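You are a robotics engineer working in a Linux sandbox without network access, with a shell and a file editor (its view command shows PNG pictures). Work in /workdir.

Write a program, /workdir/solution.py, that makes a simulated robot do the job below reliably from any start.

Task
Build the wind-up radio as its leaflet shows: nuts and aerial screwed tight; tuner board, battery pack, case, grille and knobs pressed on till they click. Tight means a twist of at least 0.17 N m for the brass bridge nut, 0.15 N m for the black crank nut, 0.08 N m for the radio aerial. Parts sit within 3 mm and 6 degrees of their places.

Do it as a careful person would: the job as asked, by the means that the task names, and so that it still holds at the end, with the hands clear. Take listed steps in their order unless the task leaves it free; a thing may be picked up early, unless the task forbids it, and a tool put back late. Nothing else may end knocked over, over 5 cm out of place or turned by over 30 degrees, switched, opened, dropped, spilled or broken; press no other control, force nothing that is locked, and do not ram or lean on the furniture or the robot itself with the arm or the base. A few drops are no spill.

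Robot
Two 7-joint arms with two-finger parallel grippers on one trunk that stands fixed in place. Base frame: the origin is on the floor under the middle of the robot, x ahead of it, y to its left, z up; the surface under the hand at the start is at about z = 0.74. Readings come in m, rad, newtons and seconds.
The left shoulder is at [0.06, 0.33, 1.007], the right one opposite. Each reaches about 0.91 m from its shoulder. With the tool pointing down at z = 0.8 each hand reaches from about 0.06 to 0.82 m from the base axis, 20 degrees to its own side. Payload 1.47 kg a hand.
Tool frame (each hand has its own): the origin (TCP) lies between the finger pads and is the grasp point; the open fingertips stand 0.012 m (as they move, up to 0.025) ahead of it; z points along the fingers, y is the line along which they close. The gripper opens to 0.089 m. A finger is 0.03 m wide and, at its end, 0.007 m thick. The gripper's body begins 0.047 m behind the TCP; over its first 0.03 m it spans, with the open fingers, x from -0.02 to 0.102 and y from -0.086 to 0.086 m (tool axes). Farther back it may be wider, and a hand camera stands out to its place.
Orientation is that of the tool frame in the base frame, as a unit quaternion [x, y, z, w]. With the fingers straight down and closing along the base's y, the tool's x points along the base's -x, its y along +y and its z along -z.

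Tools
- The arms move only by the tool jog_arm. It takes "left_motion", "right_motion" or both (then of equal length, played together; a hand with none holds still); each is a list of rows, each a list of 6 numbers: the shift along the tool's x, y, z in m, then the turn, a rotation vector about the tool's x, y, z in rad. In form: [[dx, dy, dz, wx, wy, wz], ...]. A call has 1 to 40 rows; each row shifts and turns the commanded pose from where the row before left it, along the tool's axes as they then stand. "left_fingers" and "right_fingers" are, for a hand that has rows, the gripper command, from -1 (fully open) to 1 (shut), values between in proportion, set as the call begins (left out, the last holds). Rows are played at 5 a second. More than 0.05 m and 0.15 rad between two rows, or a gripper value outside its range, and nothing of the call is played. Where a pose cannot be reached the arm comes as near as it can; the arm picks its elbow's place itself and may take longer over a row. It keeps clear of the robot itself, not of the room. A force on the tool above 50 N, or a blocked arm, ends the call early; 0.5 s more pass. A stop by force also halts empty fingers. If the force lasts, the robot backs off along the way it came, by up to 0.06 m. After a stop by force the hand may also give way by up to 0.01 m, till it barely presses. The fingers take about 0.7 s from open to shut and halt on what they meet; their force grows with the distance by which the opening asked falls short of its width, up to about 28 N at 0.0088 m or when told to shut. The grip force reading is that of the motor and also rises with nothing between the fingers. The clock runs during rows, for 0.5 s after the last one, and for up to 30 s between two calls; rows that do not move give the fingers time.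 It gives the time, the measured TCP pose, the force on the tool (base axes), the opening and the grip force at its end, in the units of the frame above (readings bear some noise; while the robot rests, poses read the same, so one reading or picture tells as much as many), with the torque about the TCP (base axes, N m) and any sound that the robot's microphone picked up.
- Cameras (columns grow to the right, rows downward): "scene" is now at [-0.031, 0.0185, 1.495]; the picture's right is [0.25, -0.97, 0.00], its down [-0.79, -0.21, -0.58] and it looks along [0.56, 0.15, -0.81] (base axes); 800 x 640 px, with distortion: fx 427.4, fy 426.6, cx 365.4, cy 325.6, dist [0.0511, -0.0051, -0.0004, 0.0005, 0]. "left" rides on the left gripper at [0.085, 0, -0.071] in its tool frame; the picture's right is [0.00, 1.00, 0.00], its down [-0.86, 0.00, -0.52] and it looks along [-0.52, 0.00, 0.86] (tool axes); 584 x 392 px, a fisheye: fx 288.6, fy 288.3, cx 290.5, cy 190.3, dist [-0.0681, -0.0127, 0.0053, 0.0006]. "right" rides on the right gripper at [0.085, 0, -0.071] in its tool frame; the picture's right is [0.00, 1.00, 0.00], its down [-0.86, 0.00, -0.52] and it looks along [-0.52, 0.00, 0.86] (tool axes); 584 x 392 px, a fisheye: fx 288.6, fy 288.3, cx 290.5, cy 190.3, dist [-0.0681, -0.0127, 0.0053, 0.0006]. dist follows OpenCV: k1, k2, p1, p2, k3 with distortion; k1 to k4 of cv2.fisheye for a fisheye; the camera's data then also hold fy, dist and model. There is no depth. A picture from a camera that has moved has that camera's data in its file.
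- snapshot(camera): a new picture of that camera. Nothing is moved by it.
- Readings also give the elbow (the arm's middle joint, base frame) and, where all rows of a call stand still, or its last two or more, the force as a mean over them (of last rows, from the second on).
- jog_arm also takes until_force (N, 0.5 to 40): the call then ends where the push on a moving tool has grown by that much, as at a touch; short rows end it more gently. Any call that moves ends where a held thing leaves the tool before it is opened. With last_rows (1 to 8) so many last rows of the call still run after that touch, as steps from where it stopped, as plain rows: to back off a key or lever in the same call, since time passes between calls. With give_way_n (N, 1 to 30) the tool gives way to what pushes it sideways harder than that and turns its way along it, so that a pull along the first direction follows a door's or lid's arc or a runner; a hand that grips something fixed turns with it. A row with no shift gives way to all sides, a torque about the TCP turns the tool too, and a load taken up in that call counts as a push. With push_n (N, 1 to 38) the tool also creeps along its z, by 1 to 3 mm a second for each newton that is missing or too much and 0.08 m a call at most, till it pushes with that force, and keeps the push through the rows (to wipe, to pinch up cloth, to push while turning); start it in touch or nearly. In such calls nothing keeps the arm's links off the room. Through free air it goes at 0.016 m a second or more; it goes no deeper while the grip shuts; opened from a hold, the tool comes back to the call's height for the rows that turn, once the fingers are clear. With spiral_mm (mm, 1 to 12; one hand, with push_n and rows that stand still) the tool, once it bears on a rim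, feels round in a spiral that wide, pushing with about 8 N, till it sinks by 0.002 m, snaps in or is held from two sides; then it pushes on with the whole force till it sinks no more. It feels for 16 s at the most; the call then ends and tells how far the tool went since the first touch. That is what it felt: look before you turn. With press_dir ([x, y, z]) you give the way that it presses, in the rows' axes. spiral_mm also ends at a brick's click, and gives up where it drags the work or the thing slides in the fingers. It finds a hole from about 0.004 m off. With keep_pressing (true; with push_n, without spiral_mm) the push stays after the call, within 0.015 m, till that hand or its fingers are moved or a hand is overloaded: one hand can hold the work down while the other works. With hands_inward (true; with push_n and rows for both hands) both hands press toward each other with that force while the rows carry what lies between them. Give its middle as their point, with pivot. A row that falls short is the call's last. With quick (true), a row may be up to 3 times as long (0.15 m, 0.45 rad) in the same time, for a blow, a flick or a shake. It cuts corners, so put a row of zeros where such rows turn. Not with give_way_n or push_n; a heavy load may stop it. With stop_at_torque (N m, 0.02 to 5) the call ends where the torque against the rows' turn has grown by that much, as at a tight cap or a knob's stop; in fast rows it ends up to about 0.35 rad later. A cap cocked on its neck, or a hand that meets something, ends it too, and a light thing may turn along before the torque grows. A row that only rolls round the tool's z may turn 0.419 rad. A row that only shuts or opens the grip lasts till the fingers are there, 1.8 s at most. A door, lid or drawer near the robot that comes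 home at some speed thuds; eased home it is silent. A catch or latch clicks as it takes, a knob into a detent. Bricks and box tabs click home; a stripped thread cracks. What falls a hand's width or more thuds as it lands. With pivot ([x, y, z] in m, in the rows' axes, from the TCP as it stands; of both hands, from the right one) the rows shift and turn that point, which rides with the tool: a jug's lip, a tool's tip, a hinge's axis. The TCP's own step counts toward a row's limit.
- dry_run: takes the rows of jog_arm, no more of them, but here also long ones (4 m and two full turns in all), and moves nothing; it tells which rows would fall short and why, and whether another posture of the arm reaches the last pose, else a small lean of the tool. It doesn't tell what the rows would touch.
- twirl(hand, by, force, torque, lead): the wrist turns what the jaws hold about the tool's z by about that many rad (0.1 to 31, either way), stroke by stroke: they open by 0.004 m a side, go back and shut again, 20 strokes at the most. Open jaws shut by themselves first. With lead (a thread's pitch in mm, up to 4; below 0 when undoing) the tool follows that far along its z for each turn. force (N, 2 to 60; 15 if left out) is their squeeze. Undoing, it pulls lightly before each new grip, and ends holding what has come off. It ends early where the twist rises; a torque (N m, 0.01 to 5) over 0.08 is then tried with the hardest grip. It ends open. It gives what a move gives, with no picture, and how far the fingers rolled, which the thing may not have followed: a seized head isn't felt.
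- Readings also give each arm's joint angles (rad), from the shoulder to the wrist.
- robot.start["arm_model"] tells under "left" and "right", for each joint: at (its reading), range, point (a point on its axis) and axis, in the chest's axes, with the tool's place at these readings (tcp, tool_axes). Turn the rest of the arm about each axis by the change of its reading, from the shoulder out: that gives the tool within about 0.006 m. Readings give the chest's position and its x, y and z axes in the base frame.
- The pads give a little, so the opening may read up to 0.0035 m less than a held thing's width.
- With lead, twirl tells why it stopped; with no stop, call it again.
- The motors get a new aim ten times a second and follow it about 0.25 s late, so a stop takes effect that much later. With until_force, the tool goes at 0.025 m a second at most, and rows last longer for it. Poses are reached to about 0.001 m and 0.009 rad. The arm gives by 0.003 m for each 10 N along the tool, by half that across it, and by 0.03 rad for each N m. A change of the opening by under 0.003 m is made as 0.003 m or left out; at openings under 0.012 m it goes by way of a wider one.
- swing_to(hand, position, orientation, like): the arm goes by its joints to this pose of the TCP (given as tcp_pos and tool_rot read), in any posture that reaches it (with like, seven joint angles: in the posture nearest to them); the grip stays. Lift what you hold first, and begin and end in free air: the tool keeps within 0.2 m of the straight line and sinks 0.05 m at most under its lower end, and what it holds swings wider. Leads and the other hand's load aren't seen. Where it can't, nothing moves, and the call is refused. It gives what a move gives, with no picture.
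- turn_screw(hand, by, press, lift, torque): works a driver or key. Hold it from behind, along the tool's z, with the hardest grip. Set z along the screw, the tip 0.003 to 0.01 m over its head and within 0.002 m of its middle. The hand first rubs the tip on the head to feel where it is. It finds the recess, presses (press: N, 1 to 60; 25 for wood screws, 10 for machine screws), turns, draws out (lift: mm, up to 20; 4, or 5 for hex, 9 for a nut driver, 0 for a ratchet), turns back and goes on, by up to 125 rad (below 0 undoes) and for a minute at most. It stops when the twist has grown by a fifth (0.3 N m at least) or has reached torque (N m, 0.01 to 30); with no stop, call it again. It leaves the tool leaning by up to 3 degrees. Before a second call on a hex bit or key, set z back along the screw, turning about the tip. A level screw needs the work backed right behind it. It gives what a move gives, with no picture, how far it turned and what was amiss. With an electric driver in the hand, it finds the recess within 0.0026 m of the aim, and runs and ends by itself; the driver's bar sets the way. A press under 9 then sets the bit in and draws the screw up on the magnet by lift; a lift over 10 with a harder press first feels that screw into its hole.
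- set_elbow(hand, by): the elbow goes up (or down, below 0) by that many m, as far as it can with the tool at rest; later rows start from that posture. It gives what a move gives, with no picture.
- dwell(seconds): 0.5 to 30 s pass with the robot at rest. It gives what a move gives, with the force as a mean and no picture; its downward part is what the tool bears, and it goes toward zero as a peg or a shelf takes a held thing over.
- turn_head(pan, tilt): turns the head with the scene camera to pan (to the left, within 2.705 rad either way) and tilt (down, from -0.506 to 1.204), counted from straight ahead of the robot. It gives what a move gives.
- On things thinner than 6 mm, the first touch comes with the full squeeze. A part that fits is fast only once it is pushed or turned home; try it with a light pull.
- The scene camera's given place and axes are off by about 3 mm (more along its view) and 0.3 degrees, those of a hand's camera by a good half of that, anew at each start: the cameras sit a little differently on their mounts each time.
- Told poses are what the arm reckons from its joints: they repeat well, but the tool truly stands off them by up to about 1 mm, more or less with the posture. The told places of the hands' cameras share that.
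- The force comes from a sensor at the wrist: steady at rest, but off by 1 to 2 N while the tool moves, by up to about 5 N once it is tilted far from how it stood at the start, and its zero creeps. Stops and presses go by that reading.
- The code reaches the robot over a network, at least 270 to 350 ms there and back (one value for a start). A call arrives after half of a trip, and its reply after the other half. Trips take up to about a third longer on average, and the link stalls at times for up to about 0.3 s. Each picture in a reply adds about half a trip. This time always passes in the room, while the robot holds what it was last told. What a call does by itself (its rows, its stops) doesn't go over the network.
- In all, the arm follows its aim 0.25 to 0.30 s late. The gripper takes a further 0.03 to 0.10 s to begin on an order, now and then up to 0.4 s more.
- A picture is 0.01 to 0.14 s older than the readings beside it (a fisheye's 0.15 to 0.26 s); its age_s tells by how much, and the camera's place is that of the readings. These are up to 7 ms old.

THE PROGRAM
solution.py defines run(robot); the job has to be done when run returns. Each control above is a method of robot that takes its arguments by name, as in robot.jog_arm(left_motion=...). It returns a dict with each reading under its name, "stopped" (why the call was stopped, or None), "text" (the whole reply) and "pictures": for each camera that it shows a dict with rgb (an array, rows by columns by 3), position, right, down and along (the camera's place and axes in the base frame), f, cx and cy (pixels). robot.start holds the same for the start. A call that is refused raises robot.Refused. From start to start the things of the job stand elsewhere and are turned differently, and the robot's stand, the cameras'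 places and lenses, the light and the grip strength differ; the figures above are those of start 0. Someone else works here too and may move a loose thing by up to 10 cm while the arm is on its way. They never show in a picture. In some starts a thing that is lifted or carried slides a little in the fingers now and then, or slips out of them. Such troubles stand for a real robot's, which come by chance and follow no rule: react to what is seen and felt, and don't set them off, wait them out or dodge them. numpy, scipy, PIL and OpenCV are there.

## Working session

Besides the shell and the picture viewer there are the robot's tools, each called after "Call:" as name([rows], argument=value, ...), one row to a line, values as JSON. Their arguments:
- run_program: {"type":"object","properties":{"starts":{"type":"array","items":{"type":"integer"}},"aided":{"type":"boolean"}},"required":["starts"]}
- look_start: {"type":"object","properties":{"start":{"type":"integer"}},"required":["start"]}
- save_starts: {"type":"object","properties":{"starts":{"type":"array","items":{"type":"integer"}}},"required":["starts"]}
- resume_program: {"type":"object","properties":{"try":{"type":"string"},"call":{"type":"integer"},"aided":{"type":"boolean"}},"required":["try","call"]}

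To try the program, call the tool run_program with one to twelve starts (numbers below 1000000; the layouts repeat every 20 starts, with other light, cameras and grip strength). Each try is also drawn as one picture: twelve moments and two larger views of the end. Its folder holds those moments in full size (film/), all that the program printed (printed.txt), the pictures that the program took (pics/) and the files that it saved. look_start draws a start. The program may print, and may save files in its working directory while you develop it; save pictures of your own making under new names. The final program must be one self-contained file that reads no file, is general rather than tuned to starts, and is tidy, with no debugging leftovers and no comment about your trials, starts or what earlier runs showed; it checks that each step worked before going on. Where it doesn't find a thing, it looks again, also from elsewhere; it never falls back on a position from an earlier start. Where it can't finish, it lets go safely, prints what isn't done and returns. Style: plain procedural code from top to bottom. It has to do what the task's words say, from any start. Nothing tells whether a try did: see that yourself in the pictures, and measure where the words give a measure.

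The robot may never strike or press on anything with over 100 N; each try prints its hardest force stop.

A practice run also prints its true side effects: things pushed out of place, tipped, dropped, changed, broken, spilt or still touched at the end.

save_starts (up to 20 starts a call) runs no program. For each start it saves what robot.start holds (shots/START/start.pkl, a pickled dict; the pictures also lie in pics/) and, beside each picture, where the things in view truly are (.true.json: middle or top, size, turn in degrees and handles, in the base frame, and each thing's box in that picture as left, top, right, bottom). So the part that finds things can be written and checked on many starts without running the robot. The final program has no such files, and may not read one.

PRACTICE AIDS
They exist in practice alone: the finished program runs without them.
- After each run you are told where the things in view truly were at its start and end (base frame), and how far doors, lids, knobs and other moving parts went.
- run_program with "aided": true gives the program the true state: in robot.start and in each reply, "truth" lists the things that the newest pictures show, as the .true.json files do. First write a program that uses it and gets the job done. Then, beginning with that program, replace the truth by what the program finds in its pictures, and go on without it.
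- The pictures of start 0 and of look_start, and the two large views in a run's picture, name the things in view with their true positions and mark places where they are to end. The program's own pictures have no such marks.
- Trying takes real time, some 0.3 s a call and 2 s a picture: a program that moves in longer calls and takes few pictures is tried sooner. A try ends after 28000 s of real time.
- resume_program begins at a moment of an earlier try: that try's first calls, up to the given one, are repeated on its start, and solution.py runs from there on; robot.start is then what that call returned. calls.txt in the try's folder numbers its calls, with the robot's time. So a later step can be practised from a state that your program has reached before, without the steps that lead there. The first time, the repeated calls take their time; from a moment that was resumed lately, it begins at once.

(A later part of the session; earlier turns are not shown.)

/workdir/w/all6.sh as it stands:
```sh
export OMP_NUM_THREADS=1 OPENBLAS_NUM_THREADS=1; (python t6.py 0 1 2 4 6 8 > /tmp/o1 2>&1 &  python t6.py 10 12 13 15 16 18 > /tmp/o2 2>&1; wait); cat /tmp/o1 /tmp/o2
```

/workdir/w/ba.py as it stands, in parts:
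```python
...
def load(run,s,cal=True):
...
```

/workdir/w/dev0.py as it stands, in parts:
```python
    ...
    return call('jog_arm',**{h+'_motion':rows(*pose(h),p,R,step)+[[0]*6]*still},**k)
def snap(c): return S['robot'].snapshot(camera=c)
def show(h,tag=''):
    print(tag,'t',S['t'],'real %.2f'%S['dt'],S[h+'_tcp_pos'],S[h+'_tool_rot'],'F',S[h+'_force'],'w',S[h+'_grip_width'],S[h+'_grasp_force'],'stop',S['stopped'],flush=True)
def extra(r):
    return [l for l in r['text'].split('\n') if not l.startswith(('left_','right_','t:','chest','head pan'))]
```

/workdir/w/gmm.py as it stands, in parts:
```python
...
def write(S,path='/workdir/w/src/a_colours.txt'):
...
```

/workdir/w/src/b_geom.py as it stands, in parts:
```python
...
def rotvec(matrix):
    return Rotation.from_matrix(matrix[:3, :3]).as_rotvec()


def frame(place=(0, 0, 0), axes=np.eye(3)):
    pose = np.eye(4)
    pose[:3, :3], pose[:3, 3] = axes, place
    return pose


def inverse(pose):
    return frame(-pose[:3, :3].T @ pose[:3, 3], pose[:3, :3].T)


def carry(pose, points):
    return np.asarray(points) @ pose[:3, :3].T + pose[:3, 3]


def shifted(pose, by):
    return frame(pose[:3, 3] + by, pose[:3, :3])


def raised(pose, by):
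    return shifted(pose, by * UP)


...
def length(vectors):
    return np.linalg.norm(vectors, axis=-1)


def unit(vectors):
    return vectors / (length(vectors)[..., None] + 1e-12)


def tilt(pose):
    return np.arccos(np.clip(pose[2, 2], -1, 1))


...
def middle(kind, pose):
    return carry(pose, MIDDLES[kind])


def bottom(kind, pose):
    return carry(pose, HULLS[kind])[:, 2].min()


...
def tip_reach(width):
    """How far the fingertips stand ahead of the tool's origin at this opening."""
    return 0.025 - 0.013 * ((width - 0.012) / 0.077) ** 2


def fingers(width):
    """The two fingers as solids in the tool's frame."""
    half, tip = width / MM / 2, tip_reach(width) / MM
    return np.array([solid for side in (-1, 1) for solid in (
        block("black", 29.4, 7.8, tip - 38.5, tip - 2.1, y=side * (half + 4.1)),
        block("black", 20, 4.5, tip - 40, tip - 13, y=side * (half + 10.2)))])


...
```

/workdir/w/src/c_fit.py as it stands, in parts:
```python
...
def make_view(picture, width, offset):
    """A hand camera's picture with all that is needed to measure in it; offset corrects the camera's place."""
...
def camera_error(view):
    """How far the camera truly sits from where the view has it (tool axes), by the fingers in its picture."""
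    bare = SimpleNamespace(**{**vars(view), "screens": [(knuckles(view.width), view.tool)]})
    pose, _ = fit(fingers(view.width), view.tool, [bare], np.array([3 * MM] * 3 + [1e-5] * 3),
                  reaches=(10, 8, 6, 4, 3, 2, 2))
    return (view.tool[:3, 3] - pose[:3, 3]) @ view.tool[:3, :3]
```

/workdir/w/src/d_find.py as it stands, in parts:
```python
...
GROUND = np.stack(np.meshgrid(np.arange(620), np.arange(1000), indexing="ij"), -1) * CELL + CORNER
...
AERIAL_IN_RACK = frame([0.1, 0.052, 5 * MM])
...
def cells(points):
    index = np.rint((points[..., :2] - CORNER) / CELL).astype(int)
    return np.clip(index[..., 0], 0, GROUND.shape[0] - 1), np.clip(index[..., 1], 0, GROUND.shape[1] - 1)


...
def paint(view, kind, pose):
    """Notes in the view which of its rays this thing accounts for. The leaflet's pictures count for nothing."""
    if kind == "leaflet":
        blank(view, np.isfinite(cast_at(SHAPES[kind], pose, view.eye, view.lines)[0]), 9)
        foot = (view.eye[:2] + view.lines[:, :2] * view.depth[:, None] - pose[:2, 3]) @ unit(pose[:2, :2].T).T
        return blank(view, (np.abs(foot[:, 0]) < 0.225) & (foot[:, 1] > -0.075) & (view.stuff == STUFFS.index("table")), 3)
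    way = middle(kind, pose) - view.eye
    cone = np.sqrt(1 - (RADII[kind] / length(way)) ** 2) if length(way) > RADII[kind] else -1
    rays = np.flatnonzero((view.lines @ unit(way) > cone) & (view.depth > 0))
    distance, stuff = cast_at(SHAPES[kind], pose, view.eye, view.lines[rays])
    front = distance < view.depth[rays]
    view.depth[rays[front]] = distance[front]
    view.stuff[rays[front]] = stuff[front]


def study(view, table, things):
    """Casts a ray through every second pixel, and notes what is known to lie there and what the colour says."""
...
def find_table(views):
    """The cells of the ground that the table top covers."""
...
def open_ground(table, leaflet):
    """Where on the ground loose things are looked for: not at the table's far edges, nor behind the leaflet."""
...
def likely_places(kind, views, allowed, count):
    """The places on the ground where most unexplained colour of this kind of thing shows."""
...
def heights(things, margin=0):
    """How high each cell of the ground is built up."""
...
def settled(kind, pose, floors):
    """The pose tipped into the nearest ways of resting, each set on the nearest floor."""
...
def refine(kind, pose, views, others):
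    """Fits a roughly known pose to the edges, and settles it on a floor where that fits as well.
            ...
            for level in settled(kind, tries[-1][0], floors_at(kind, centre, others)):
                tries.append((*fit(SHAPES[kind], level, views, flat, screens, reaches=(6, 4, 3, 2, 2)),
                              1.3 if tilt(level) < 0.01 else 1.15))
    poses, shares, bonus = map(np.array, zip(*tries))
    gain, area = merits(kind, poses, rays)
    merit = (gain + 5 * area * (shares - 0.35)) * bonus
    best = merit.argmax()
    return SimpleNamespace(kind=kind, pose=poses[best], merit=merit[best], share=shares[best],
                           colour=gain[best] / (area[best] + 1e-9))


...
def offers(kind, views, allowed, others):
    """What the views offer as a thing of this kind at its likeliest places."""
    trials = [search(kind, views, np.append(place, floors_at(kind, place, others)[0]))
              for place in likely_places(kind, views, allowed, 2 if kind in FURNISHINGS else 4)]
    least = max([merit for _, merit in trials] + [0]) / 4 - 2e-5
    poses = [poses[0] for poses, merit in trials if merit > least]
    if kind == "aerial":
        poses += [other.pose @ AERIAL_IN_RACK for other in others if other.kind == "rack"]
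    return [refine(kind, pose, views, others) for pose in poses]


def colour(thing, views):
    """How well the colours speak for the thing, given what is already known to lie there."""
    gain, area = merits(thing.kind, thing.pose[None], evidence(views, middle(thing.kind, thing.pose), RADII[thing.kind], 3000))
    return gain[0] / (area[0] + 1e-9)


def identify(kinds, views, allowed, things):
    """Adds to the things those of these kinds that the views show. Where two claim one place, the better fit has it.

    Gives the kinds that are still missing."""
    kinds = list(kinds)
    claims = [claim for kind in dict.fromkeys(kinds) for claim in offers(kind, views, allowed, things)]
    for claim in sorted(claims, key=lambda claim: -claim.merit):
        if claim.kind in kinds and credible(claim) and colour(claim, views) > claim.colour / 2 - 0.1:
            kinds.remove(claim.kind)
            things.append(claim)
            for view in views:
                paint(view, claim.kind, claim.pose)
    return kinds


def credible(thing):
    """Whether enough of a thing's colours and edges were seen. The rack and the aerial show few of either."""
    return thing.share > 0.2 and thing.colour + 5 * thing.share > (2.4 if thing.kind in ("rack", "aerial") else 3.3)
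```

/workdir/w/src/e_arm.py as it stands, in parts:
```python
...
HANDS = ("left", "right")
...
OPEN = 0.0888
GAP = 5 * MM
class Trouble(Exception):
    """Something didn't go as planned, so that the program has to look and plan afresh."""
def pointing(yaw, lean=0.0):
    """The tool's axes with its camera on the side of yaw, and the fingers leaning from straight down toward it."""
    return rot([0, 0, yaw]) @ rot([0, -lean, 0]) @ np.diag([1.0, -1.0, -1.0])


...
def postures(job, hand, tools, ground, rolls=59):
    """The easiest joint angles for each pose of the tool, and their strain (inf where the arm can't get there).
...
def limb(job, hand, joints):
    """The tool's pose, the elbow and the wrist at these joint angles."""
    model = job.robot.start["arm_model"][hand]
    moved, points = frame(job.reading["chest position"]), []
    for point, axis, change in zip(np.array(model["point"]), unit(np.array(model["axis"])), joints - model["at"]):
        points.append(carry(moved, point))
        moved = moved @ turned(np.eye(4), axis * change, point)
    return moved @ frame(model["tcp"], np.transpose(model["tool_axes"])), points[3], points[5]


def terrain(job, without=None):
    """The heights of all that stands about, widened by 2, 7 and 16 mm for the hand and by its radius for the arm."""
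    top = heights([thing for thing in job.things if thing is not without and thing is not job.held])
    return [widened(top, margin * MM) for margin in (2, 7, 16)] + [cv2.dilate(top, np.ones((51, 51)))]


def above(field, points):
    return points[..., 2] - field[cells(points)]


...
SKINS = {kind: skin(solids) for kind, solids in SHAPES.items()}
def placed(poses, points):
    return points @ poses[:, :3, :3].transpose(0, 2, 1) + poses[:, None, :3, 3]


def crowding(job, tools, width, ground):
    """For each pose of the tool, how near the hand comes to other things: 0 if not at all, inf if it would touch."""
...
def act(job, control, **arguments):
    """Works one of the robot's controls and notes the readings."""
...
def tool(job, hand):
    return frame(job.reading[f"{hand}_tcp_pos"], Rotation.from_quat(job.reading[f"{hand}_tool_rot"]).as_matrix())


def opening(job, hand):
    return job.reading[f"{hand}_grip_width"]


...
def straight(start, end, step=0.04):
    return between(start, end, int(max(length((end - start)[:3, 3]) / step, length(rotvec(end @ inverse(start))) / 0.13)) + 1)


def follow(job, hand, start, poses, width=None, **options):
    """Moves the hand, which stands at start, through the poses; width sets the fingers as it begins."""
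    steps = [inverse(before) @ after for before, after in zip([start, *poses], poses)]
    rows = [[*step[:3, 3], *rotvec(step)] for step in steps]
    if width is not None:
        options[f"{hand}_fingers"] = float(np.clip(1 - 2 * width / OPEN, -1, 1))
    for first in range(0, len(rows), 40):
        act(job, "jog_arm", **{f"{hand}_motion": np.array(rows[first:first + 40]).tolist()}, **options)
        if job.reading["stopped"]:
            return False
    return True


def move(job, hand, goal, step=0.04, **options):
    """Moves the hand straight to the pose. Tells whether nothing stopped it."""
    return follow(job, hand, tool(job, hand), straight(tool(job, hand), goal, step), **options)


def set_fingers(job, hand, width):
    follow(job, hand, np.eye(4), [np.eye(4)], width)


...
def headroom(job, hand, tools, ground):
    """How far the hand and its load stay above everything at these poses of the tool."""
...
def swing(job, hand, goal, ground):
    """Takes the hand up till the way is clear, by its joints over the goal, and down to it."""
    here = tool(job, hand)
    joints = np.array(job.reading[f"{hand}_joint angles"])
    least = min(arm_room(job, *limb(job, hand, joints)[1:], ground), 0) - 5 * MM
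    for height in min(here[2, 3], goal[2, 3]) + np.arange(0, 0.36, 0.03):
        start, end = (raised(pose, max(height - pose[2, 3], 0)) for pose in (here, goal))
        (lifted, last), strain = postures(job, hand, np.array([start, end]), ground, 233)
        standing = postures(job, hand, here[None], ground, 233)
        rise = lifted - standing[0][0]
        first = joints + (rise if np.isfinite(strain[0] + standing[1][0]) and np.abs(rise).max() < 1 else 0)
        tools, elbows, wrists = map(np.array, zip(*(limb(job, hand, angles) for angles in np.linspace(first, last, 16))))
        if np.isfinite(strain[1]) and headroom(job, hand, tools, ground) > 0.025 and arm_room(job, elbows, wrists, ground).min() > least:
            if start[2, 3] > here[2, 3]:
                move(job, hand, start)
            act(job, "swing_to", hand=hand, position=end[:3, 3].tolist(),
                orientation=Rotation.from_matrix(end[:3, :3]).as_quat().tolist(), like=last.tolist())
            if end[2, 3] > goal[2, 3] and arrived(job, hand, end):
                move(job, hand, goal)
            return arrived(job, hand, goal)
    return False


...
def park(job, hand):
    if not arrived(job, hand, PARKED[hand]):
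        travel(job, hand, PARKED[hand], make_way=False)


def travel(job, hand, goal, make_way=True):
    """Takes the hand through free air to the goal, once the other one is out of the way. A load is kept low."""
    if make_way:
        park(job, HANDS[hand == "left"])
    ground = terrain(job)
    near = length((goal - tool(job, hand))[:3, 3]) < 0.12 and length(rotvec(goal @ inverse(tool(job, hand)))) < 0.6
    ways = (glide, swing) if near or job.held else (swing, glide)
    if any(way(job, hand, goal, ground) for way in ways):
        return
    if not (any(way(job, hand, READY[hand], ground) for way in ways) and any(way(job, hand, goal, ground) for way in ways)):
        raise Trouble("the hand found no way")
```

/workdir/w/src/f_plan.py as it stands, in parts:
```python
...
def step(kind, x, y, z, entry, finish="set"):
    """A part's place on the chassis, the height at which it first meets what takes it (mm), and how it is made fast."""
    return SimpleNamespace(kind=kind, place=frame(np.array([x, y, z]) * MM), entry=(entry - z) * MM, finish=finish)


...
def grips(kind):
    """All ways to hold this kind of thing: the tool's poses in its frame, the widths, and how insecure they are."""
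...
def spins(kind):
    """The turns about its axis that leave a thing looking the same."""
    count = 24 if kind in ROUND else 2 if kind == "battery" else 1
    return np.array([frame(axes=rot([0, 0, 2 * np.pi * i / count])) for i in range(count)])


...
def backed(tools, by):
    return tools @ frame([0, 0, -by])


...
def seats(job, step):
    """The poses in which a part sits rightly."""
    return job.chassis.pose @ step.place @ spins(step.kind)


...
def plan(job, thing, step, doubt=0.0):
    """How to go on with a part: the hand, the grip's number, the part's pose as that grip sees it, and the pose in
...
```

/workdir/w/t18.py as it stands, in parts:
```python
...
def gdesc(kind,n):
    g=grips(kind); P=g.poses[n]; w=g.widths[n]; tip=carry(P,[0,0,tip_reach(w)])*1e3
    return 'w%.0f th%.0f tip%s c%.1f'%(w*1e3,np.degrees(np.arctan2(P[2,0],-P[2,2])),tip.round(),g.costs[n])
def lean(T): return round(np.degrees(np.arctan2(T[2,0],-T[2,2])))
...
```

```bash
cd /workdir/w && python3 - <<'EOF'
s=open('src/d_find.py').read()
s=s.replace('''    poses = [poses[0] for poses, merit in trials if merit > least]
    if kind == "aerial":
        poses += [other.pose @ AERIAL_IN_RACK for other in others if other.kind == "rack"]
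    return [refine(kind, pose, views, others) for pose in poses]
''','''    return [refine(kind, poses[0], views, others) for poses, merit in trials if merit > least]
''')
s=s.replace('''def identify(kinds, views, allowed, things):
    """Adds to the things those of these kinds that the views show. Where two claim one place, the better fit has it.

    Gives the kinds that are still missing."""
    kinds = list(kinds)
    claims = [claim for kind in dict.fromkeys(kinds) for claim in offers(kind, views, allowed, things)]
''','''def identify(kinds, views, allowed, things, hints=()):
    """Adds to the things those of these kinds that the views show. Where two claim one place, the better fit has it.

    hints are kinds and poses that are worth a try. Gives the kinds that are still missing."""
    kinds = list(kinds)
    claims = [claim for kind in dict.fromkeys(kinds) for claim in offers(kind, views, allowed, things)]
    claims += [refine(kind, pose, views, things) for kind, pose in hints if kind in kinds]
''')
s=s.replace('''                           colour=gain[best] / (area[best] + 1e-9))''','''                           colour=gain[best] / (area[best] + 1e-9), step=None, sure=False)''')
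a=s.index("def credible")
s=s[:a]+'''def credible(thing, margin=0.0):
    """Whether enough of a thing's colours and edges were seen. The rack and the aerial show few of either."""
    return thing.share > 0.2 and thing.colour + 5 * thing.share > (2.4 if thing.kind in ("rack", "aerial") else 3.3) + margin
'''
open('src/d_find.py','w').write(s)
s=open('src/e_arm.py').read()
s=s.replace('job.robot.start["arm_model"][hand]','job.arm_model[hand]')
open('src/e_arm.py','w').write(s)
EOF
cat > src/g_look.py <<'EOF'


# ---------------------------------------------------------------------------------------------------- looking

SURVEY = [("left", 0.37, 0.5), ("left", 0.63, 0.5), ("left", 0.63, 0.24), ("left", 0.37, 0.24),
          ("right", 0.37, -0.3), ("right", 0.63, -0.3), ("right", 0.63, -0.03), ("right", 0.37, -0.03)]
AIM = np.array([-np.sin(0.42), 0, np.cos(0.42)])


def photograph(job, hand):
    act(job, "dwell", seconds=0.5)
    return make_view(job.robot.snapshot(camera=hand)["pictures"][hand], opening(job, hand), job.offsets[hand])


def open_wide(job, hand):
    if opening(job, hand) < OPEN - 2 * MM:
        set_fingers(job, hand, OPEN)


def camera_at(eye, axes):
    """The pose of the tool with these axes that has its camera here."""
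    return frame(eye - axes @ CAMERA[:3, 3], axes)


def look_round(job, place, distance, count):
    """Pictures of a place from several sides, taken by the hand that gets there best."""
    ground = terrain(job)
    ways = list(itertools.product(np.arange(12) * np.pi / 6, (-0.25, 0.1, 0.5, 0.9), (0, 0.05, 0.11)))
    tools = np.array([camera_at(place - (distance + more) * pointing(yaw, lean) @ AIM, pointing(yaw, lean)) for yaw, lean, more in ways])
    eyes = placed(tools, CAMERA[None, :3, 3])[:, 0]
    hidden = (above(ground[0], place + np.linspace(0.25, 1, 16)[:, None, None] * (eyes - place)) < 0).any(0)
    cost = crowding(job, frame([0, 0, -0.02]) @ tools, OPEN, ground) + 4 * hidden + [20 * more for _, _, more in ways]
    costs = [cost + postures(job, hand, tools, ground)[1] for hand in HANDS]
    side = np.argmin([np.sort(np.minimum(cost, 20))[:20].mean() - 0.5 * (hand == job.busy) for hand, cost in zip(HANDS, costs)])
    hand, cost, views = HANDS[side], costs[side], []
    open_wide(job, hand)
    while len(views) < count and np.isfinite(cost.min()):
        turn = 3 - np.trace(tools[:, :3, :3] @ tool(job, hand)[:3, :3].T, axis1=1, axis2=2)
        best = (cost + 0.2 * turn).argmin()
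        try:
            travel(job, hand, tools[best])
            views.append(photograph(job, hand))
            cost += 8 * np.exp(-(length(unit(eyes - place) - unit(eyes[best] - place)) / 0.6) ** 2)
        except Trouble:
            cost[length(eyes - eyes[best]) < 0.06] = np.inf
        cost[best] = np.inf
    return views


def missing(job):
    """The kinds of the parts whose whereabouts aren't known."""
    kinds = [step.kind for step in STEPS]
    for thing in job.things:
        if thing.kind in kinds:
            kinds.remove(thing.kind)
    return kinds


def loose(job):
    return [thing for thing in job.things if thing.kind not in ("chassis", "rack", "leaflet") and not thing.step]


def forget(job, things):
    job.things = [thing for thing in job.things if not any(thing is other for other in things)]


def recognise(job, views, allowed, hints=()):
    """Looks in the views for the missing parts, for as long as more of them turn up."""
    hints = [*hints, *(("aerial", rack.pose @ AERIAL_IN_RACK) for rack in job.things if rack.kind == "rack")]
    hints = [(kind, pose) for kind, pose in hints if allowed[cells(middle(kind, pose))]]
    for view in views:
        study(view, job.table, job.things)
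    wanted = None
    while missing(job) != wanted:
        wanted = missing(job)
        identify(wanted, views, allowed & (heights(loose(job), 4 * MM) < TABLE + MM), job.things, hints)
        hints = []


def examine(job, place, radius):
    """Looks closely at all that lies about a place."""
    views = look_round(job, place, 0.13 + 1.1 * radius, 3)
    near = [thing for thing in loose(job) if length((middle(thing.kind, thing.pose) - place)[:2]) < radius]
    forget(job, near)
    known = len(job.things)
    recognise(job, views, job.open_ground & (length(GROUND - place[:2]) < radius + 0.01), [(thing.kind, thing.pose) for thing in near])
    for thing in job.things[known:]:
        thing.sure = length((middle(thing.kind, thing.pose) - place)[:2]) < 0.07


def survey(job):
    """Takes pictures all over the table, from above."""
    views = []
    for hand, x, y in SURVEY:
        tools = np.array([camera_at([x, y, 1.1], pointing(yaw, lean)) for yaw in (0, -0.3, 0.3) for lean in (0.54, 0.35, 0.15)])
        strain = postures(job, hand, tools, terrain(job))[1] + 0.5 * np.arange(len(tools))
        open_wide(job, hand)
        travel(job, hand, tools[strain.argmin()])
        views.append(photograph(job, hand))
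        views[-1].hand = hand
    return views


def find_furnishings(job, views):
    """Checks the cameras' places, and finds the table and the large things on it."""
    for hand in HANDS:
        own = [view for view in views if view.hand == hand]
        error = np.median([camera_error(view) for view in own], 0)
        job.offsets[hand] = job.offsets[hand] + error
        for view in own:
            view.eye = view.eye + view.tool[:3, :3] @ error
    job.table, job.things = find_table(views), []
    job.wall = GROUND[job.table][:, 1].min() - 0.035
    for view in views:
        study(view, job.table, [])
    identify(["leaflet"], views, job.table, job.things)
    job.open_ground = open_ground(job.table, job.things[0] if job.things else None)
    if "chassis" in identify(["case", "chassis", "rack"], views, job.open_ground, job.things):
        raise Trouble("the chassis wasn't found")
    job.chassis = next(thing for thing in job.things if thing.kind == "chassis")


def find_parts(job, views):
    """Finds the missing parts in the survey's pictures, and looks closely where those leave a doubt."""
    recognise(job, views, job.open_ground)
    for thing in loose(job):
        thing.sure = thing.sure or credible(thing, 0.5) and tilt(thing.pose) < 0.02
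    for thing in loose(job):
        if any(thing is other for other in job.things) and not thing.sure and not credible(thing, 0.7):
            examine(job, middle(thing.kind, thing.pose), 0.05)
    for view in views:
        study(view, job.table, job.things)
    visited = []
    for kind in missing(job):
        for place in likely_places(kind, views, job.open_ground & (heights(loose(job), 4 * MM) < TABLE + MM), 3):
            if kind in missing(job) and all(length(place - other) > 0.03 for other in visited):
                visited.append(place)
                examine(job, np.append(place, TABLE + 0.015), 0.05)


def find(job, kind):
    """A loose part of this kind whose pose is well known. One that is gone is looked for nearby, then everywhere."""
    for _ in range(4):
        things = sorted((thing for thing in loose(job) if thing.kind == kind), key=lambda thing: not thing.sure)
        if things and things[0].sure:
            return things[0]
        if not things:
            find_parts(job, survey(job))
            continue
        place = middle(kind, things[0].pose)
        for radius in (0.05, 0.13):
            examine(job, place, radius + RADII[kind] * (kind in ("case", "bridge")))
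            if kind not in missing(job):
                break
    raise Trouble(f"the {kind} wasn't found")
EOF
cat > src/h_work.py <<'EOF'


# ---------------------------------------------------------------------------------------------------- handling

PLANAR = np.array([4 * MM, 4 * MM, 0.4 * MM, 0.005, 0.005, 0.08])


def aligned(kind, pose, like):
    """The pose, which for a round thing is spun to be as near as can be to the other one."""
    turn = (inverse(pose) @ like)[:2, :2]
    return pose @ frame(axes=rot([0, 0, np.arctan2(turn[1, 0] - turn[0, 1], np.trace(turn)) * (kind in ROUND)]))


def screens_near(job, thing):
    centre = middle(thing.kind, thing.pose)
    return [(SHAPES[other.kind], other.pose) for other in job.things if other is not thing
            and length(middle(other.kind, other.pose) - centre) < RADII[other.kind] + RADII[thing.kind] + 0.05]


def confirm(job, thing, view):
    """Fits a thing to one more picture. Raises Trouble if it doesn't lie there any more."""
    study(view, job.table, [other for other in job.things if other is not thing])
    thing.pose, thing.share = fit(SHAPES[thing.kind], thing.pose, [view], PLANAR, screens_near(job, thing), reaches=(10, 7, 5, 3, 2, 2))
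    thing.colour = colour(thing, [view])
    if not credible(thing, -0.5):
        thing.sure = False
        raise Trouble(f"the {thing.kind} isn't where it was")


def feel(job, hand, start, goal, force=4.0, slow=0.006):
    """Moves straight to the goal, the last bit slowly, unless it meets something. Tells how far short it ended."""
    way, before = (goal - start)[:3, 3], tool(job, hand)
    near = shifted(goal, -unit(way) * min(slow, length(way)))
    follow(job, hand, start, straight(start, near, 0.02) + straight(near, goal, 2 * MM), until_force=force)
    return length(way) - (tool(job, hand) - before)[:3, 3] @ unit(way)


def stand_off(thing, goal):
    """How far the tool has to back off from this pose for its fingertips to be clear of the thing."""
    hull = carry(inverse(goal) @ thing.pose, SKINS[thing.kind])
    return 0.037 - hull[np.abs(hull[:, 0]) < 0.025, 2].min(initial=0.01)


def take(job, thing, hand, number, pose):
    """Takes a thing up, after a last look at it from just before the fingers."""
    grip, width = grips(thing.kind).poses[number], grips(thing.kind).widths[number]
    back = stand_off(thing, pose @ grip)
    set_fingers(job, hand, width + 2 * GAP)
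    travel(job, hand, backed(pose @ grip, back))
    view = photograph(job, hand)
    confirm(job, thing, view)
    goal = aligned(thing.kind, thing.pose, pose) @ grip
    if length((goal - pose @ grip)[:3, 3]) > 5 * MM:
        raise Trouble(f"the {thing.kind} lies a little elsewhere")
    follow(job, hand, view.tool, [backed(goal, back - 6 * MM)])
    if feel(job, hand, backed(goal, back - 6 * MM), goal, 5.0) > 2.5 * MM:
        thing.sure = False
        raise Trouble(f"the fingers met something on their way to the {thing.kind}")
    thing.in_hand = inverse(tool(job, hand)) @ goal @ inverse(grip)
    set_fingers(job, hand, 0)
    if abs(opening(job, hand) - width + 1.5 * MM) > 3.5 * MM:
        set_fingers(job, hand, width + 2 * GAP)
        thing.sure = False
        raise Trouble(f"the fingers didn't close on the {thing.kind} as they should")
    thing.in_hand = shifted(inverse(grip), (thing.in_hand - inverse(grip))[:3, 3] * [1, 0, 1])
    thing.hand, thing.width, job.held = hand, width, thing
    move(job, hand, raised(tool(job, hand), 0.025), 0.009)


def sight_load(job, view):
    """Notes how the held thing sits in the fingers, and that it hides part of the view."""
    thing = job.held
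    spread = np.array([1.5 * MM, 0.5 * MM, 1.0 * MM, 0.004, 0.03, 0.004 if thing.kind in ROUND else 0.02])
    pose, thing.share = fit(SHAPES[thing.kind], view.tool @ thing.in_hand, [view], spread, axes=view.tool[:3, :3], reaches=(10, 7, 5, 3, 2, 2))
    thing.in_hand = inverse(view.tool) @ pose
    view.screens.append((SHAPES[thing.kind], pose))


def let_go(job):
    """Opens the fingers and draws them back from what they held."""
    thing, job.held = job.held, None
    here = tool(job, thing.hand)
    thing.pose = here @ thing.in_hand
    set_fingers(job, thing.hand, thing.width + 2 * GAP)
    move(job, thing.hand, backed(here, stand_off(thing, here)), 0.015)


def lay_down(job, pose):
    """Puts the held thing on the table in this pose."""
    thing = job.held
    travel(job, thing.hand, raised(pose, 0.025) @ inverse(thing.in_hand))
    view = photograph(job, thing.hand)
    sight_load(job, view)
    feel(job, thing.hand, view.tool, raised(view.tool, TABLE - 2 * MM - bottom(thing.kind, view.tool @ thing.in_hand)), 3.0, 0.01)
    let_go(job)
    rests = settled(thing.kind, thing.pose, [TABLE])
    thing.sure = tilt(thing.pose) < 0.2 and thing.kind in SLANTS
    thing.pose = min(rests, key=lambda rest: length(rotvec(rest @ inverse(thing.pose))))


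# ---------------------------------------------------------------------------------------------------- building


def assembly(job):
    """The solids of the chassis and of all that sits on it, in its frame."""
    return np.concatenate([SHAPES["chassis"], *(SHAPES[thing.kind] + np.float32([0, *thing.step.place[[0, 1, 2, 2], 3], 0, 0, 0])
                                                for thing in job.things if thing.step)])


def place_radio(job, pose):
    job.chassis.pose = pose
    for thing in job.things:
        if thing.step:
            thing.pose = pose @ thing.step.place


def sight_radio(job, view):
    """Where the radio stands as this picture has it."""
    spread = np.array([3 * MM, 3 * MM, 0.5 * MM, 0.003, 0.003, 0.02])
    pose, job.chassis.share = fit(assembly(job), job.chassis.pose, [view], spread, reaches=(10, 7, 5, 3, 2, 2))
    place_radio(job, frame([*pose[:2, 3], TABLE], rot(rotvec(pose) * UP)))
    return pose


def best_seat(job, step):
    """Of the spins in which the held part may sit, the number of that which its hand reaches best."""
    thing, ground = job.held, terrain(job)
    tools = seats(job, step) @ inverse(thing.in_hand)
    turn = 3 - np.trace(tools[:, :3, :3] @ tool(job, thing.hand)[:3, :3].T, axis1=1, axis2=2)
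    cost = (crowding(job, frame([0, 0, MM]) @ tools, thing.width, ground) + 0.15 * turn + postures(job, thing.hand, tools, ground)[1] / 2
            + postures(job, thing.hand, frame([0, 0, step.entry + 0.04]) @ tools, ground)[1] / 2)
    if np.isinf(cost.min()):
        raise Trouble(f"the {thing.kind} can't be put in as it is held")
    return cost.argmin()


def line_up(job, step, place, height):
    """Brings the held part, by sight, to this height over its place on the chassis. Gives the tool's pose there."""
    thing = job.held
    for _ in range(4):
        view = photograph(job, thing.hand)
        sight_load(job, view)
        seat = sight_radio(job, view) @ place
        goal = raised(frame(seat[:3, 3], job.chassis.pose[:3, :3] @ place[:3, :3]), height) @ inverse(thing.in_hand)
        error = inverse(view.tool @ thing.in_hand) @ goal @ thing.in_hand
        if length(error[:2, 3]) < MM and length(rotvec(error)) < 0.02:
            break
        follow(job, thing.hand, view.tool, straight(view.tool, goal, 0.015))
    return view.tool, goal


def put_in(job, step):
    """Sets the held part on its place."""
    thing = job.held
    hand, place = thing.hand, step.place @ spins(step.kind)[best_seat(job, step)]
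    travel(job, hand, raised(job.chassis.pose @ place, step.entry + 0.025) @ inverse(thing.in_hand))
    here, goal = line_up(job, step, place, step.entry + 6 * MM)
    follow(job, hand, here, [raised(goal, -3 * MM)])
    short = feel(job, hand, raised(goal, -3 * MM), raised(goal, -11 * MM), 4.0, 0.008)
    if short > 2 * MM:
        act(job, "jog_arm", **{f"{hand}_motion": [[0] * 6] * 5}, push_n=8, spiral_mm=4, press_dir=(-tool(job, hand)[2, :3]).tolist())
    here = tool(job, hand)
    seat_height = (job.chassis.pose @ place)[2, 3]
    feel(job, hand, here, raised(here, seat_height - 2 * MM - (here @ thing.in_hand)[2, 3]), 6.0)
    return (tool(job, hand) @ thing.in_hand)[2, 3] - seat_height
EOF
cat > src/i_run.py <<'EOF'


def back_off(job):
    """After trouble: draws each hand that is down among things back along its fingers."""
    for hand in HANDS:
        if headroom(job, hand, [tool(job, hand)], terrain(job)) < 0.01:
            move(job, hand, raised(tool(job, hand), 0.03) if job.held else backed(tool(job, hand), 0.04), 0.015)


def fetch(job, step):
    """Takes a part for this step, so that it can be put in."""
    doubt = 0.0
    for _ in range(12):
        try:
            thing = find(job, step.kind)
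            hand, number, pose, laying = plan(job, thing, step, doubt)
            take(job, thing, hand, number, pose)
            if laying is None:
                return
            lay_down(job, laying)
        except Trouble as trouble:
            print(trouble)
            doubt += 0.7
            back_off(job)
    raise Trouble(f"the {step.kind} couldn't be taken")


def new_job(robot):
    return SimpleNamespace(robot=robot, reading=dict(robot.start), arm_model=robot.start["arm_model"], things=[], held=None,
                           wall=-0.45, offsets={hand: np.zeros(3) for hand in HANDS}, busy="left",
                           random=np.random.default_rng(0))
EOF
python3 - <<'EOF'
s=open('/workdir/w/src/e_arm.py').read()
s=s.replace('''        park(job, HANDS[hand == "left"])
''','''        park(job, HANDS[hand == "left"])
        job.busy = hand
''')
open('/workdir/w/src/e_arm.py','w').write(s)
EOF
cat > devrun.py <<'EOF'
import os
os.environ['OMP_NUM_THREADS']=os.environ['OPENBLAS_NUM_THREADS']='1'
import sys,traceback
exec(compile(open('/workdir/w/lib.py').read(),'lib','exec'))
cv2.setNumThreads(1)
REAL=sys.stdout
D=SimpleNamespace(n=0,t=0,views=0,job=None,cpu=0,last=None)
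def log(*a): print('%4d %6.1f'%(D.n,D.t),*a,flush=True)
def say(*a): log('##',*a); print(*a,file=REAL,flush=True)
class Proxy:
    def __init__(s,r): s.r=r; s.start=r.start; s.Refused=r.Refused
    def __getattr__(s,name):
        def call(**k):
            try: r=getattr(s.r,name)(**k)
            except s.r.Refused as e: D.n+=1; log('REFUSED',name,e); raise
            D.n+=1; D.t=r.get('t',D.t); D.last=r
            h=k.get('hand') or ('left' if 'left_motion' in k else 'right' if 'right_motion' in k else None)
            ex=[l for l in r['text'].split('\n') if l.strip() and not l.startswith(('left_','right_','t:','chest','head pan'))]
            if name not in('snapshot','dwell'):
                a={x:(len(y) if 'motion' in x else np.round(y,3)) for x,y in k.items() if x not in('hand','position','orientation','like')}
                log(' .',name,h,' '.join(f'{x.replace(h+"_","") if h else x}={y}' for x,y in a.items()),*([(np.array(r[h+'_tcp_pos'])*1e3).round(1),'F',r[h+'_force'],'w%.1f'%(r[h+'_grip_width']*1e3)] if h else []),' | '.join(ex)[:400])
            return r
        return call
def dump(job,name):
    pickle.dump((D.n,{k:v for k,v in vars(job).items() if k not in('robot',)}|{'reading':{k:v for k,v in job.reading.items() if k!='pictures'}}),open(name+'.pkl','wb')); log('saved',name)
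def restore(robot,path):
    n,d=pickle.load(open(path,'rb')); job=SimpleNamespace(**d); job.robot=robot; D.n=n; return job
def wrap(name,before=None,after=None):
    f=globals()[name]
    def g(*a,**k):
        c=before(*a,**k) if before else None
        try: r=f(*a,**k)
        except Trouble as e:
            if after: after(c,e,*a,**k)
            raise
        if after: after(c,r,*a,**k)
        return r
    globals()[name]=g
def keep(view,tag,**info):
    D.views+=1; v={k:x for k,x in vars(view).items() if k in('axes','tool','eye','dist','focus','centre','width','screens')}; v['rgb']=(view.rgb*255).round().astype(np.uint8)
    os.makedirs('v',exist_ok=True); pickle.dump((v,info),open(f'v/{D.n:04d}_{tag}.pkl','wb'))
def brief(t): return '%s%s tilt%.0f c%.1f s%.2f%s'%(t.kind,(middle(t.kind,t.pose)*1e3).round(),np.degrees(tilt(t.pose)),t.colour,t.share,'' if t.sure else '?')
def diff(a,b): e=inverse(a)@b; return '%s %s'%((e[:3,3]*1e3).round(1),np.degrees(rotvec(e)).round(1))
def lean(T): return round(np.degrees(np.arctan2(T[2,0],-T[2,2])))
def gdesc(kind,n):
    g=grips(kind); P=g.poses[n]; w=g.widths[n]; tip=carry(P,[0,0,tip_reach(w)])*1e3
    return 'w%.0f th%.0f tip%s'%(w*1e3,np.degrees(np.arctan2(P[2,0],-P[2,2])),tip.round())
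exec(compile(open('/workdir/w/hooks.py').read(),'hooks','exec'))
def run(robot):
    sys.stdout=open('log.txt','w')
    try:
        exec(compile(open('/workdir/w/exp.py').read(),'exp','exec'),globals()); experiment(Proxy(robot))
    except BaseException: say(traceback.format_exc()[-900:])
    finally: log('cpu %.0f'%time.process_time()); sys.stdout=REAL
EOF
cat > hooks.py <<'EOF'
def _plan(c,r,job,t,st,*a):
    if isinstance(r,Trouble): return log('plan failed',brief(t))
    h,n,P,L=r; G=grips(t.kind).poses[n]; log('plan',brief(t),h,gdesc(t.kind,n),'pick',lean(P@G),*(['put',lean(L@G),'tilt%.0f'%np.degrees(tilt(L)),L[:2,3]] if L is not None else []),'%.0fs'%(time.process_time()-c))
wrap('plan',lambda *a:time.process_time(),_plan)
def _conf(c,r,job,t,v): log('confirm',brief(t),((middle(t.kind,t.pose)-middle(t.kind,c))*1e3).round(1)); keep(v,'pick',kind=t.kind,before=c,after=t.pose,screens=screens_near(job,t))
wrap('confirm',lambda job,t,v:t.pose,_conf)
def _load(c,r,job,v): t=job.held; log('load',t.kind,'%.2f'%t.share,((carry(t.in_hand,MIDDLES[t.kind])-carry(c,MIDDLES[t.kind]))*1e3).round(1),np.degrees(rotvec(t.in_hand@inverse(c))).round(1)); v.load=(t.kind,c,t.in_hand)
wrap('sight_load',lambda job,v:job.held.in_hand,_load)
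def _radio(c,r,job,v,*a): log('radio','%.2f'%job.chassis.share,diff(c,r) if not isinstance(r,Trouble) else r); keep(v,'radio',solids=assembly(job),before=c,after=r,load=getattr(v,'load',None))
wrap('sight_radio',lambda job,v,*a:job.chassis.pose,_radio)
def _rec(c,r,job,views,*a):
    log('recognised',*[brief(t)+';' for t in job.things[c:]],'missing',missing(job))
    for i,v in enumerate(views): keep(v,f'look{i}',things=[(t.kind,t.pose) for t in job.things],new=c)
wrap('recognise',lambda job,*a:len(job.things),_rec)
wrap('examine',lambda job,p,r:log('examine',p,r))
EOF
cat > exp.py <<'EOF'
def experiment(robot):
    job=new_job(robot)
    views=survey(job); find_furnishings(job,views); log(job.offsets,job.wall,*map(brief,job.things)); find_parts(job,views); del views
    for i,st in enumerate(STEPS[:7]):
        dump(job,f's{i}'); fetch(job,st); t=job.held
        h=put_in(job,st); say(st.kind,'height %.1f'%(h*1e3)); let_go(job); t.step=st; place_radio(job,job.chassis.pose)
    dump(job,'s7')
EOF
cat > ../solution.py <<'EOF'
import sys
sys.path.insert(0, '/workdir/w')
from devrun import run
EOF
python3 -c "import devrun"; free -m
```

```text
               total        used        free      shared  buff/cache   available
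Mem:            3984         365        3551          13         285        3619
Swap:              0           0           0
```

Call:
run_program(starts=[4,13])

```text
start 4: the program ran to its end; ended at 450 s after 224 calls; force stops 0; side effects: none; picture: runs/007_start4/film.png
truly, at the start (base frame, m): radio chassis middle [0.629, 0.166, 0.796], turned 178.0 degrees; spring drum middle [0.473, -0.105, 0.78], turned 129.0 degrees; cream gear middle [0.46, -0.324, 0.757], turned 108.0 degrees; red gear middle [0.645, -0.021, 0.757], turned 109.0 degrees; small dynamo middle [0.457, -0.017, 0.756], turned 5.0 degrees; white spacer middle [0.673, -0.073, 0.747], turned 168.0 degrees; white spacer middle [0.717, -0.081, 0.757], turned -80.0 degrees; blue gear bridge middle [0.566, -0.198, 0.769], turned -90.0 degrees; small loudspeaker middle [0.568, -0.016, 0.764], turned -69.0 degrees; yellow crank middle [0.463, 0.053, 0.755], turned 90.0 degrees; brass bridge nut middle [0.762, 0.039, 0.747], turned -14.0 degrees; brass bridge nut middle [0.451, -0.231, 0.747], turned -162.0 degrees; tuner board middle [0.352, 0.14, 0.745], turned 85.0 degrees; green battery pack middle [0.382, -0.094, 0.747], turned -162.0 degrees; teal radio case middle [0.617, 0.454, 0.779], turned -179.0 degrees; speaker grille middle [0.39, 0.329, 0.747], turned 104.0 degrees
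truly, at the end (base frame, m): radio chassis middle [0.624, 0.167, 0.796], turned 177.0 degrees; spring drum middle [0.672, 0.13, 0.792], turned 116.0 degrees; cream gear middle [0.637, 0.132, 0.769], turned 149.0 degrees; red gear middle [0.607, 0.133, 0.769], turned 128.0 degrees; small dynamo middle [0.581, 0.134, 0.768], turned -59.0 degrees; white spacer middle [0.548, 0.136, 0.769], turned 162.0 degrees; white spacer middle [0.714, 0.128, 0.769], turned -156.0 degrees; blue gear bridge middle [0.631, 0.132, 0.79], turned 177.0 degrees; small loudspeaker middle [0.568, -0.016, 0.764], turned -69.0 degrees; yellow crank middle [0.463, 0.053, 0.755], turned 90.0 degrees; brass bridge nut middle [0.762, 0.039, 0.747], turned -14.0 degrees; brass bridge nut middle [0.451, -0.231, 0.747], turned -162.0 degrees; tuner board middle [0.352, 0.14, 0.745], turned 85.0 degrees; green battery pack middle [0.382, -0.094, 0.747], turned -162.0 degrees; teal radio case middle [0.617, 0.454, 0.779], turned -179.0 degrees; speaker grille middle [0.39, 0.329, 0.747], turned 104.0 degrees
dynamo height 0.6
drum height 1.0
cream gear height -2.0
red gear height 0.5
spacer height 1.4
spacer height 0.8
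bridge height 1.3

start 13: the program ran to its end; ended at 190 s after 81 calls; force stops 0; side effects: none; picture: runs/007_start13/film.png
truly, at the start (base frame, m): radio chassis middle [0.576, 0.117, 0.796], turned -58.0 degrees; spring drum middle [0.357, -0.249, 0.78], turned -43.0 degrees; cream gear middle [0.511, -0.391, 0.757], turned -105.0 degrees; red gear middle [0.59, -0.088, 0.77], turned -173.0 degrees; small dynamo middle [0.456, -0.325, 0.756], turned 28.0 degrees; white spacer middle [0.343, -0.155, 0.757], turned -40.0 degrees; white spacer middle [0.585, -0.235, 0.771], turned -83.0 degrees; blue gear bridge middle [0.492, -0.176, 0.769], turned -90.0 degrees; small loudspeaker middle [0.547, -0.3, 0.768], turned -90.0 degrees; yellow crank middle [0.384, -0.103, 0.755], turned 151.0 degrees; brass bridge nut middle [0.391, 0.044, 0.747], turned 167.0 degrees; brass bridge nut middle [0.64, -0.405, 0.747], turned -169.0 degrees; tuner board middle [0.288, 0.125, 0.745], turned -79.0 degrees; green battery pack middle [0.404, 0.23, 0.747], turned 67.0 degrees; teal radio case middle [0.592, 0.411, 0.779], turned 178.0 degrees; speaker grille middle [0.385, 0.565, 0.747], turned -157.0 degrees
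truly, at the end (base frame, m): radio chassis middle [0.576, 0.117, 0.796], turned -58.0 degrees; spring drum middle [0.357, -0.249, 0.78], turned -43.0 degrees; cream gear middle [0.511, -0.391, 0.757], turned -105.0 degrees; red gear middle [0.59, -0.088, 0.77], turned -173.0 degrees; small dynamo middle [0.627, 0.101, 0.768], turned 4.0 degrees; white spacer middle [0.343, -0.155, 0.757], turned -40.0 degrees; white spacer middle [0.585, -0.235, 0.771], turned -83.0 degrees; blue gear bridge middle [0.492, -0.176, 0.769], turned -90.0 degrees; small loudspeaker middle [0.547, -0.3, 0.768], turned -90.0 degrees; yellow crank middle [0.384, -0.103, 0.755], turned 151.0 degrees; brass bridge nut middle [0.391, 0.044, 0.747], turned 167.0 degrees; brass bridge nut middle [0.64, -0.405, 0.747], turned -169.0 degrees; tuner board middle [0.288, 0.125, 0.745], turned -79.0 degrees; green battery pack middle [0.404, 0.23, 0.747], turned 67.0 degrees; teal radio case middle [0.592, 0.411, 0.779], turned 178.0 degrees; speaker grille middle [0.385, 0.565, 0.747], turned -157.0 degrees
dynamo height 0.8
Traceback (most recent call last):
  File "/workdir/w/devrun.py", line 52, in run
    exec(compile(open('/workdir/w/exp.py').read(),'exp','exec'),globals()); experiment(Proxy(robot))
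                                                                            ~~~~~~~~~~^^^^^^^^^^^^^^
  File "exp", line 5, in experiment
    cv2.setNumThreads(1)
    
  File "/workdir/w/src/i_run.py", line 25, in fetch
    raise Trouble(f"the {step.kind} couldn't be taken")
devrun.Trouble: the drum couldn't be taken
```

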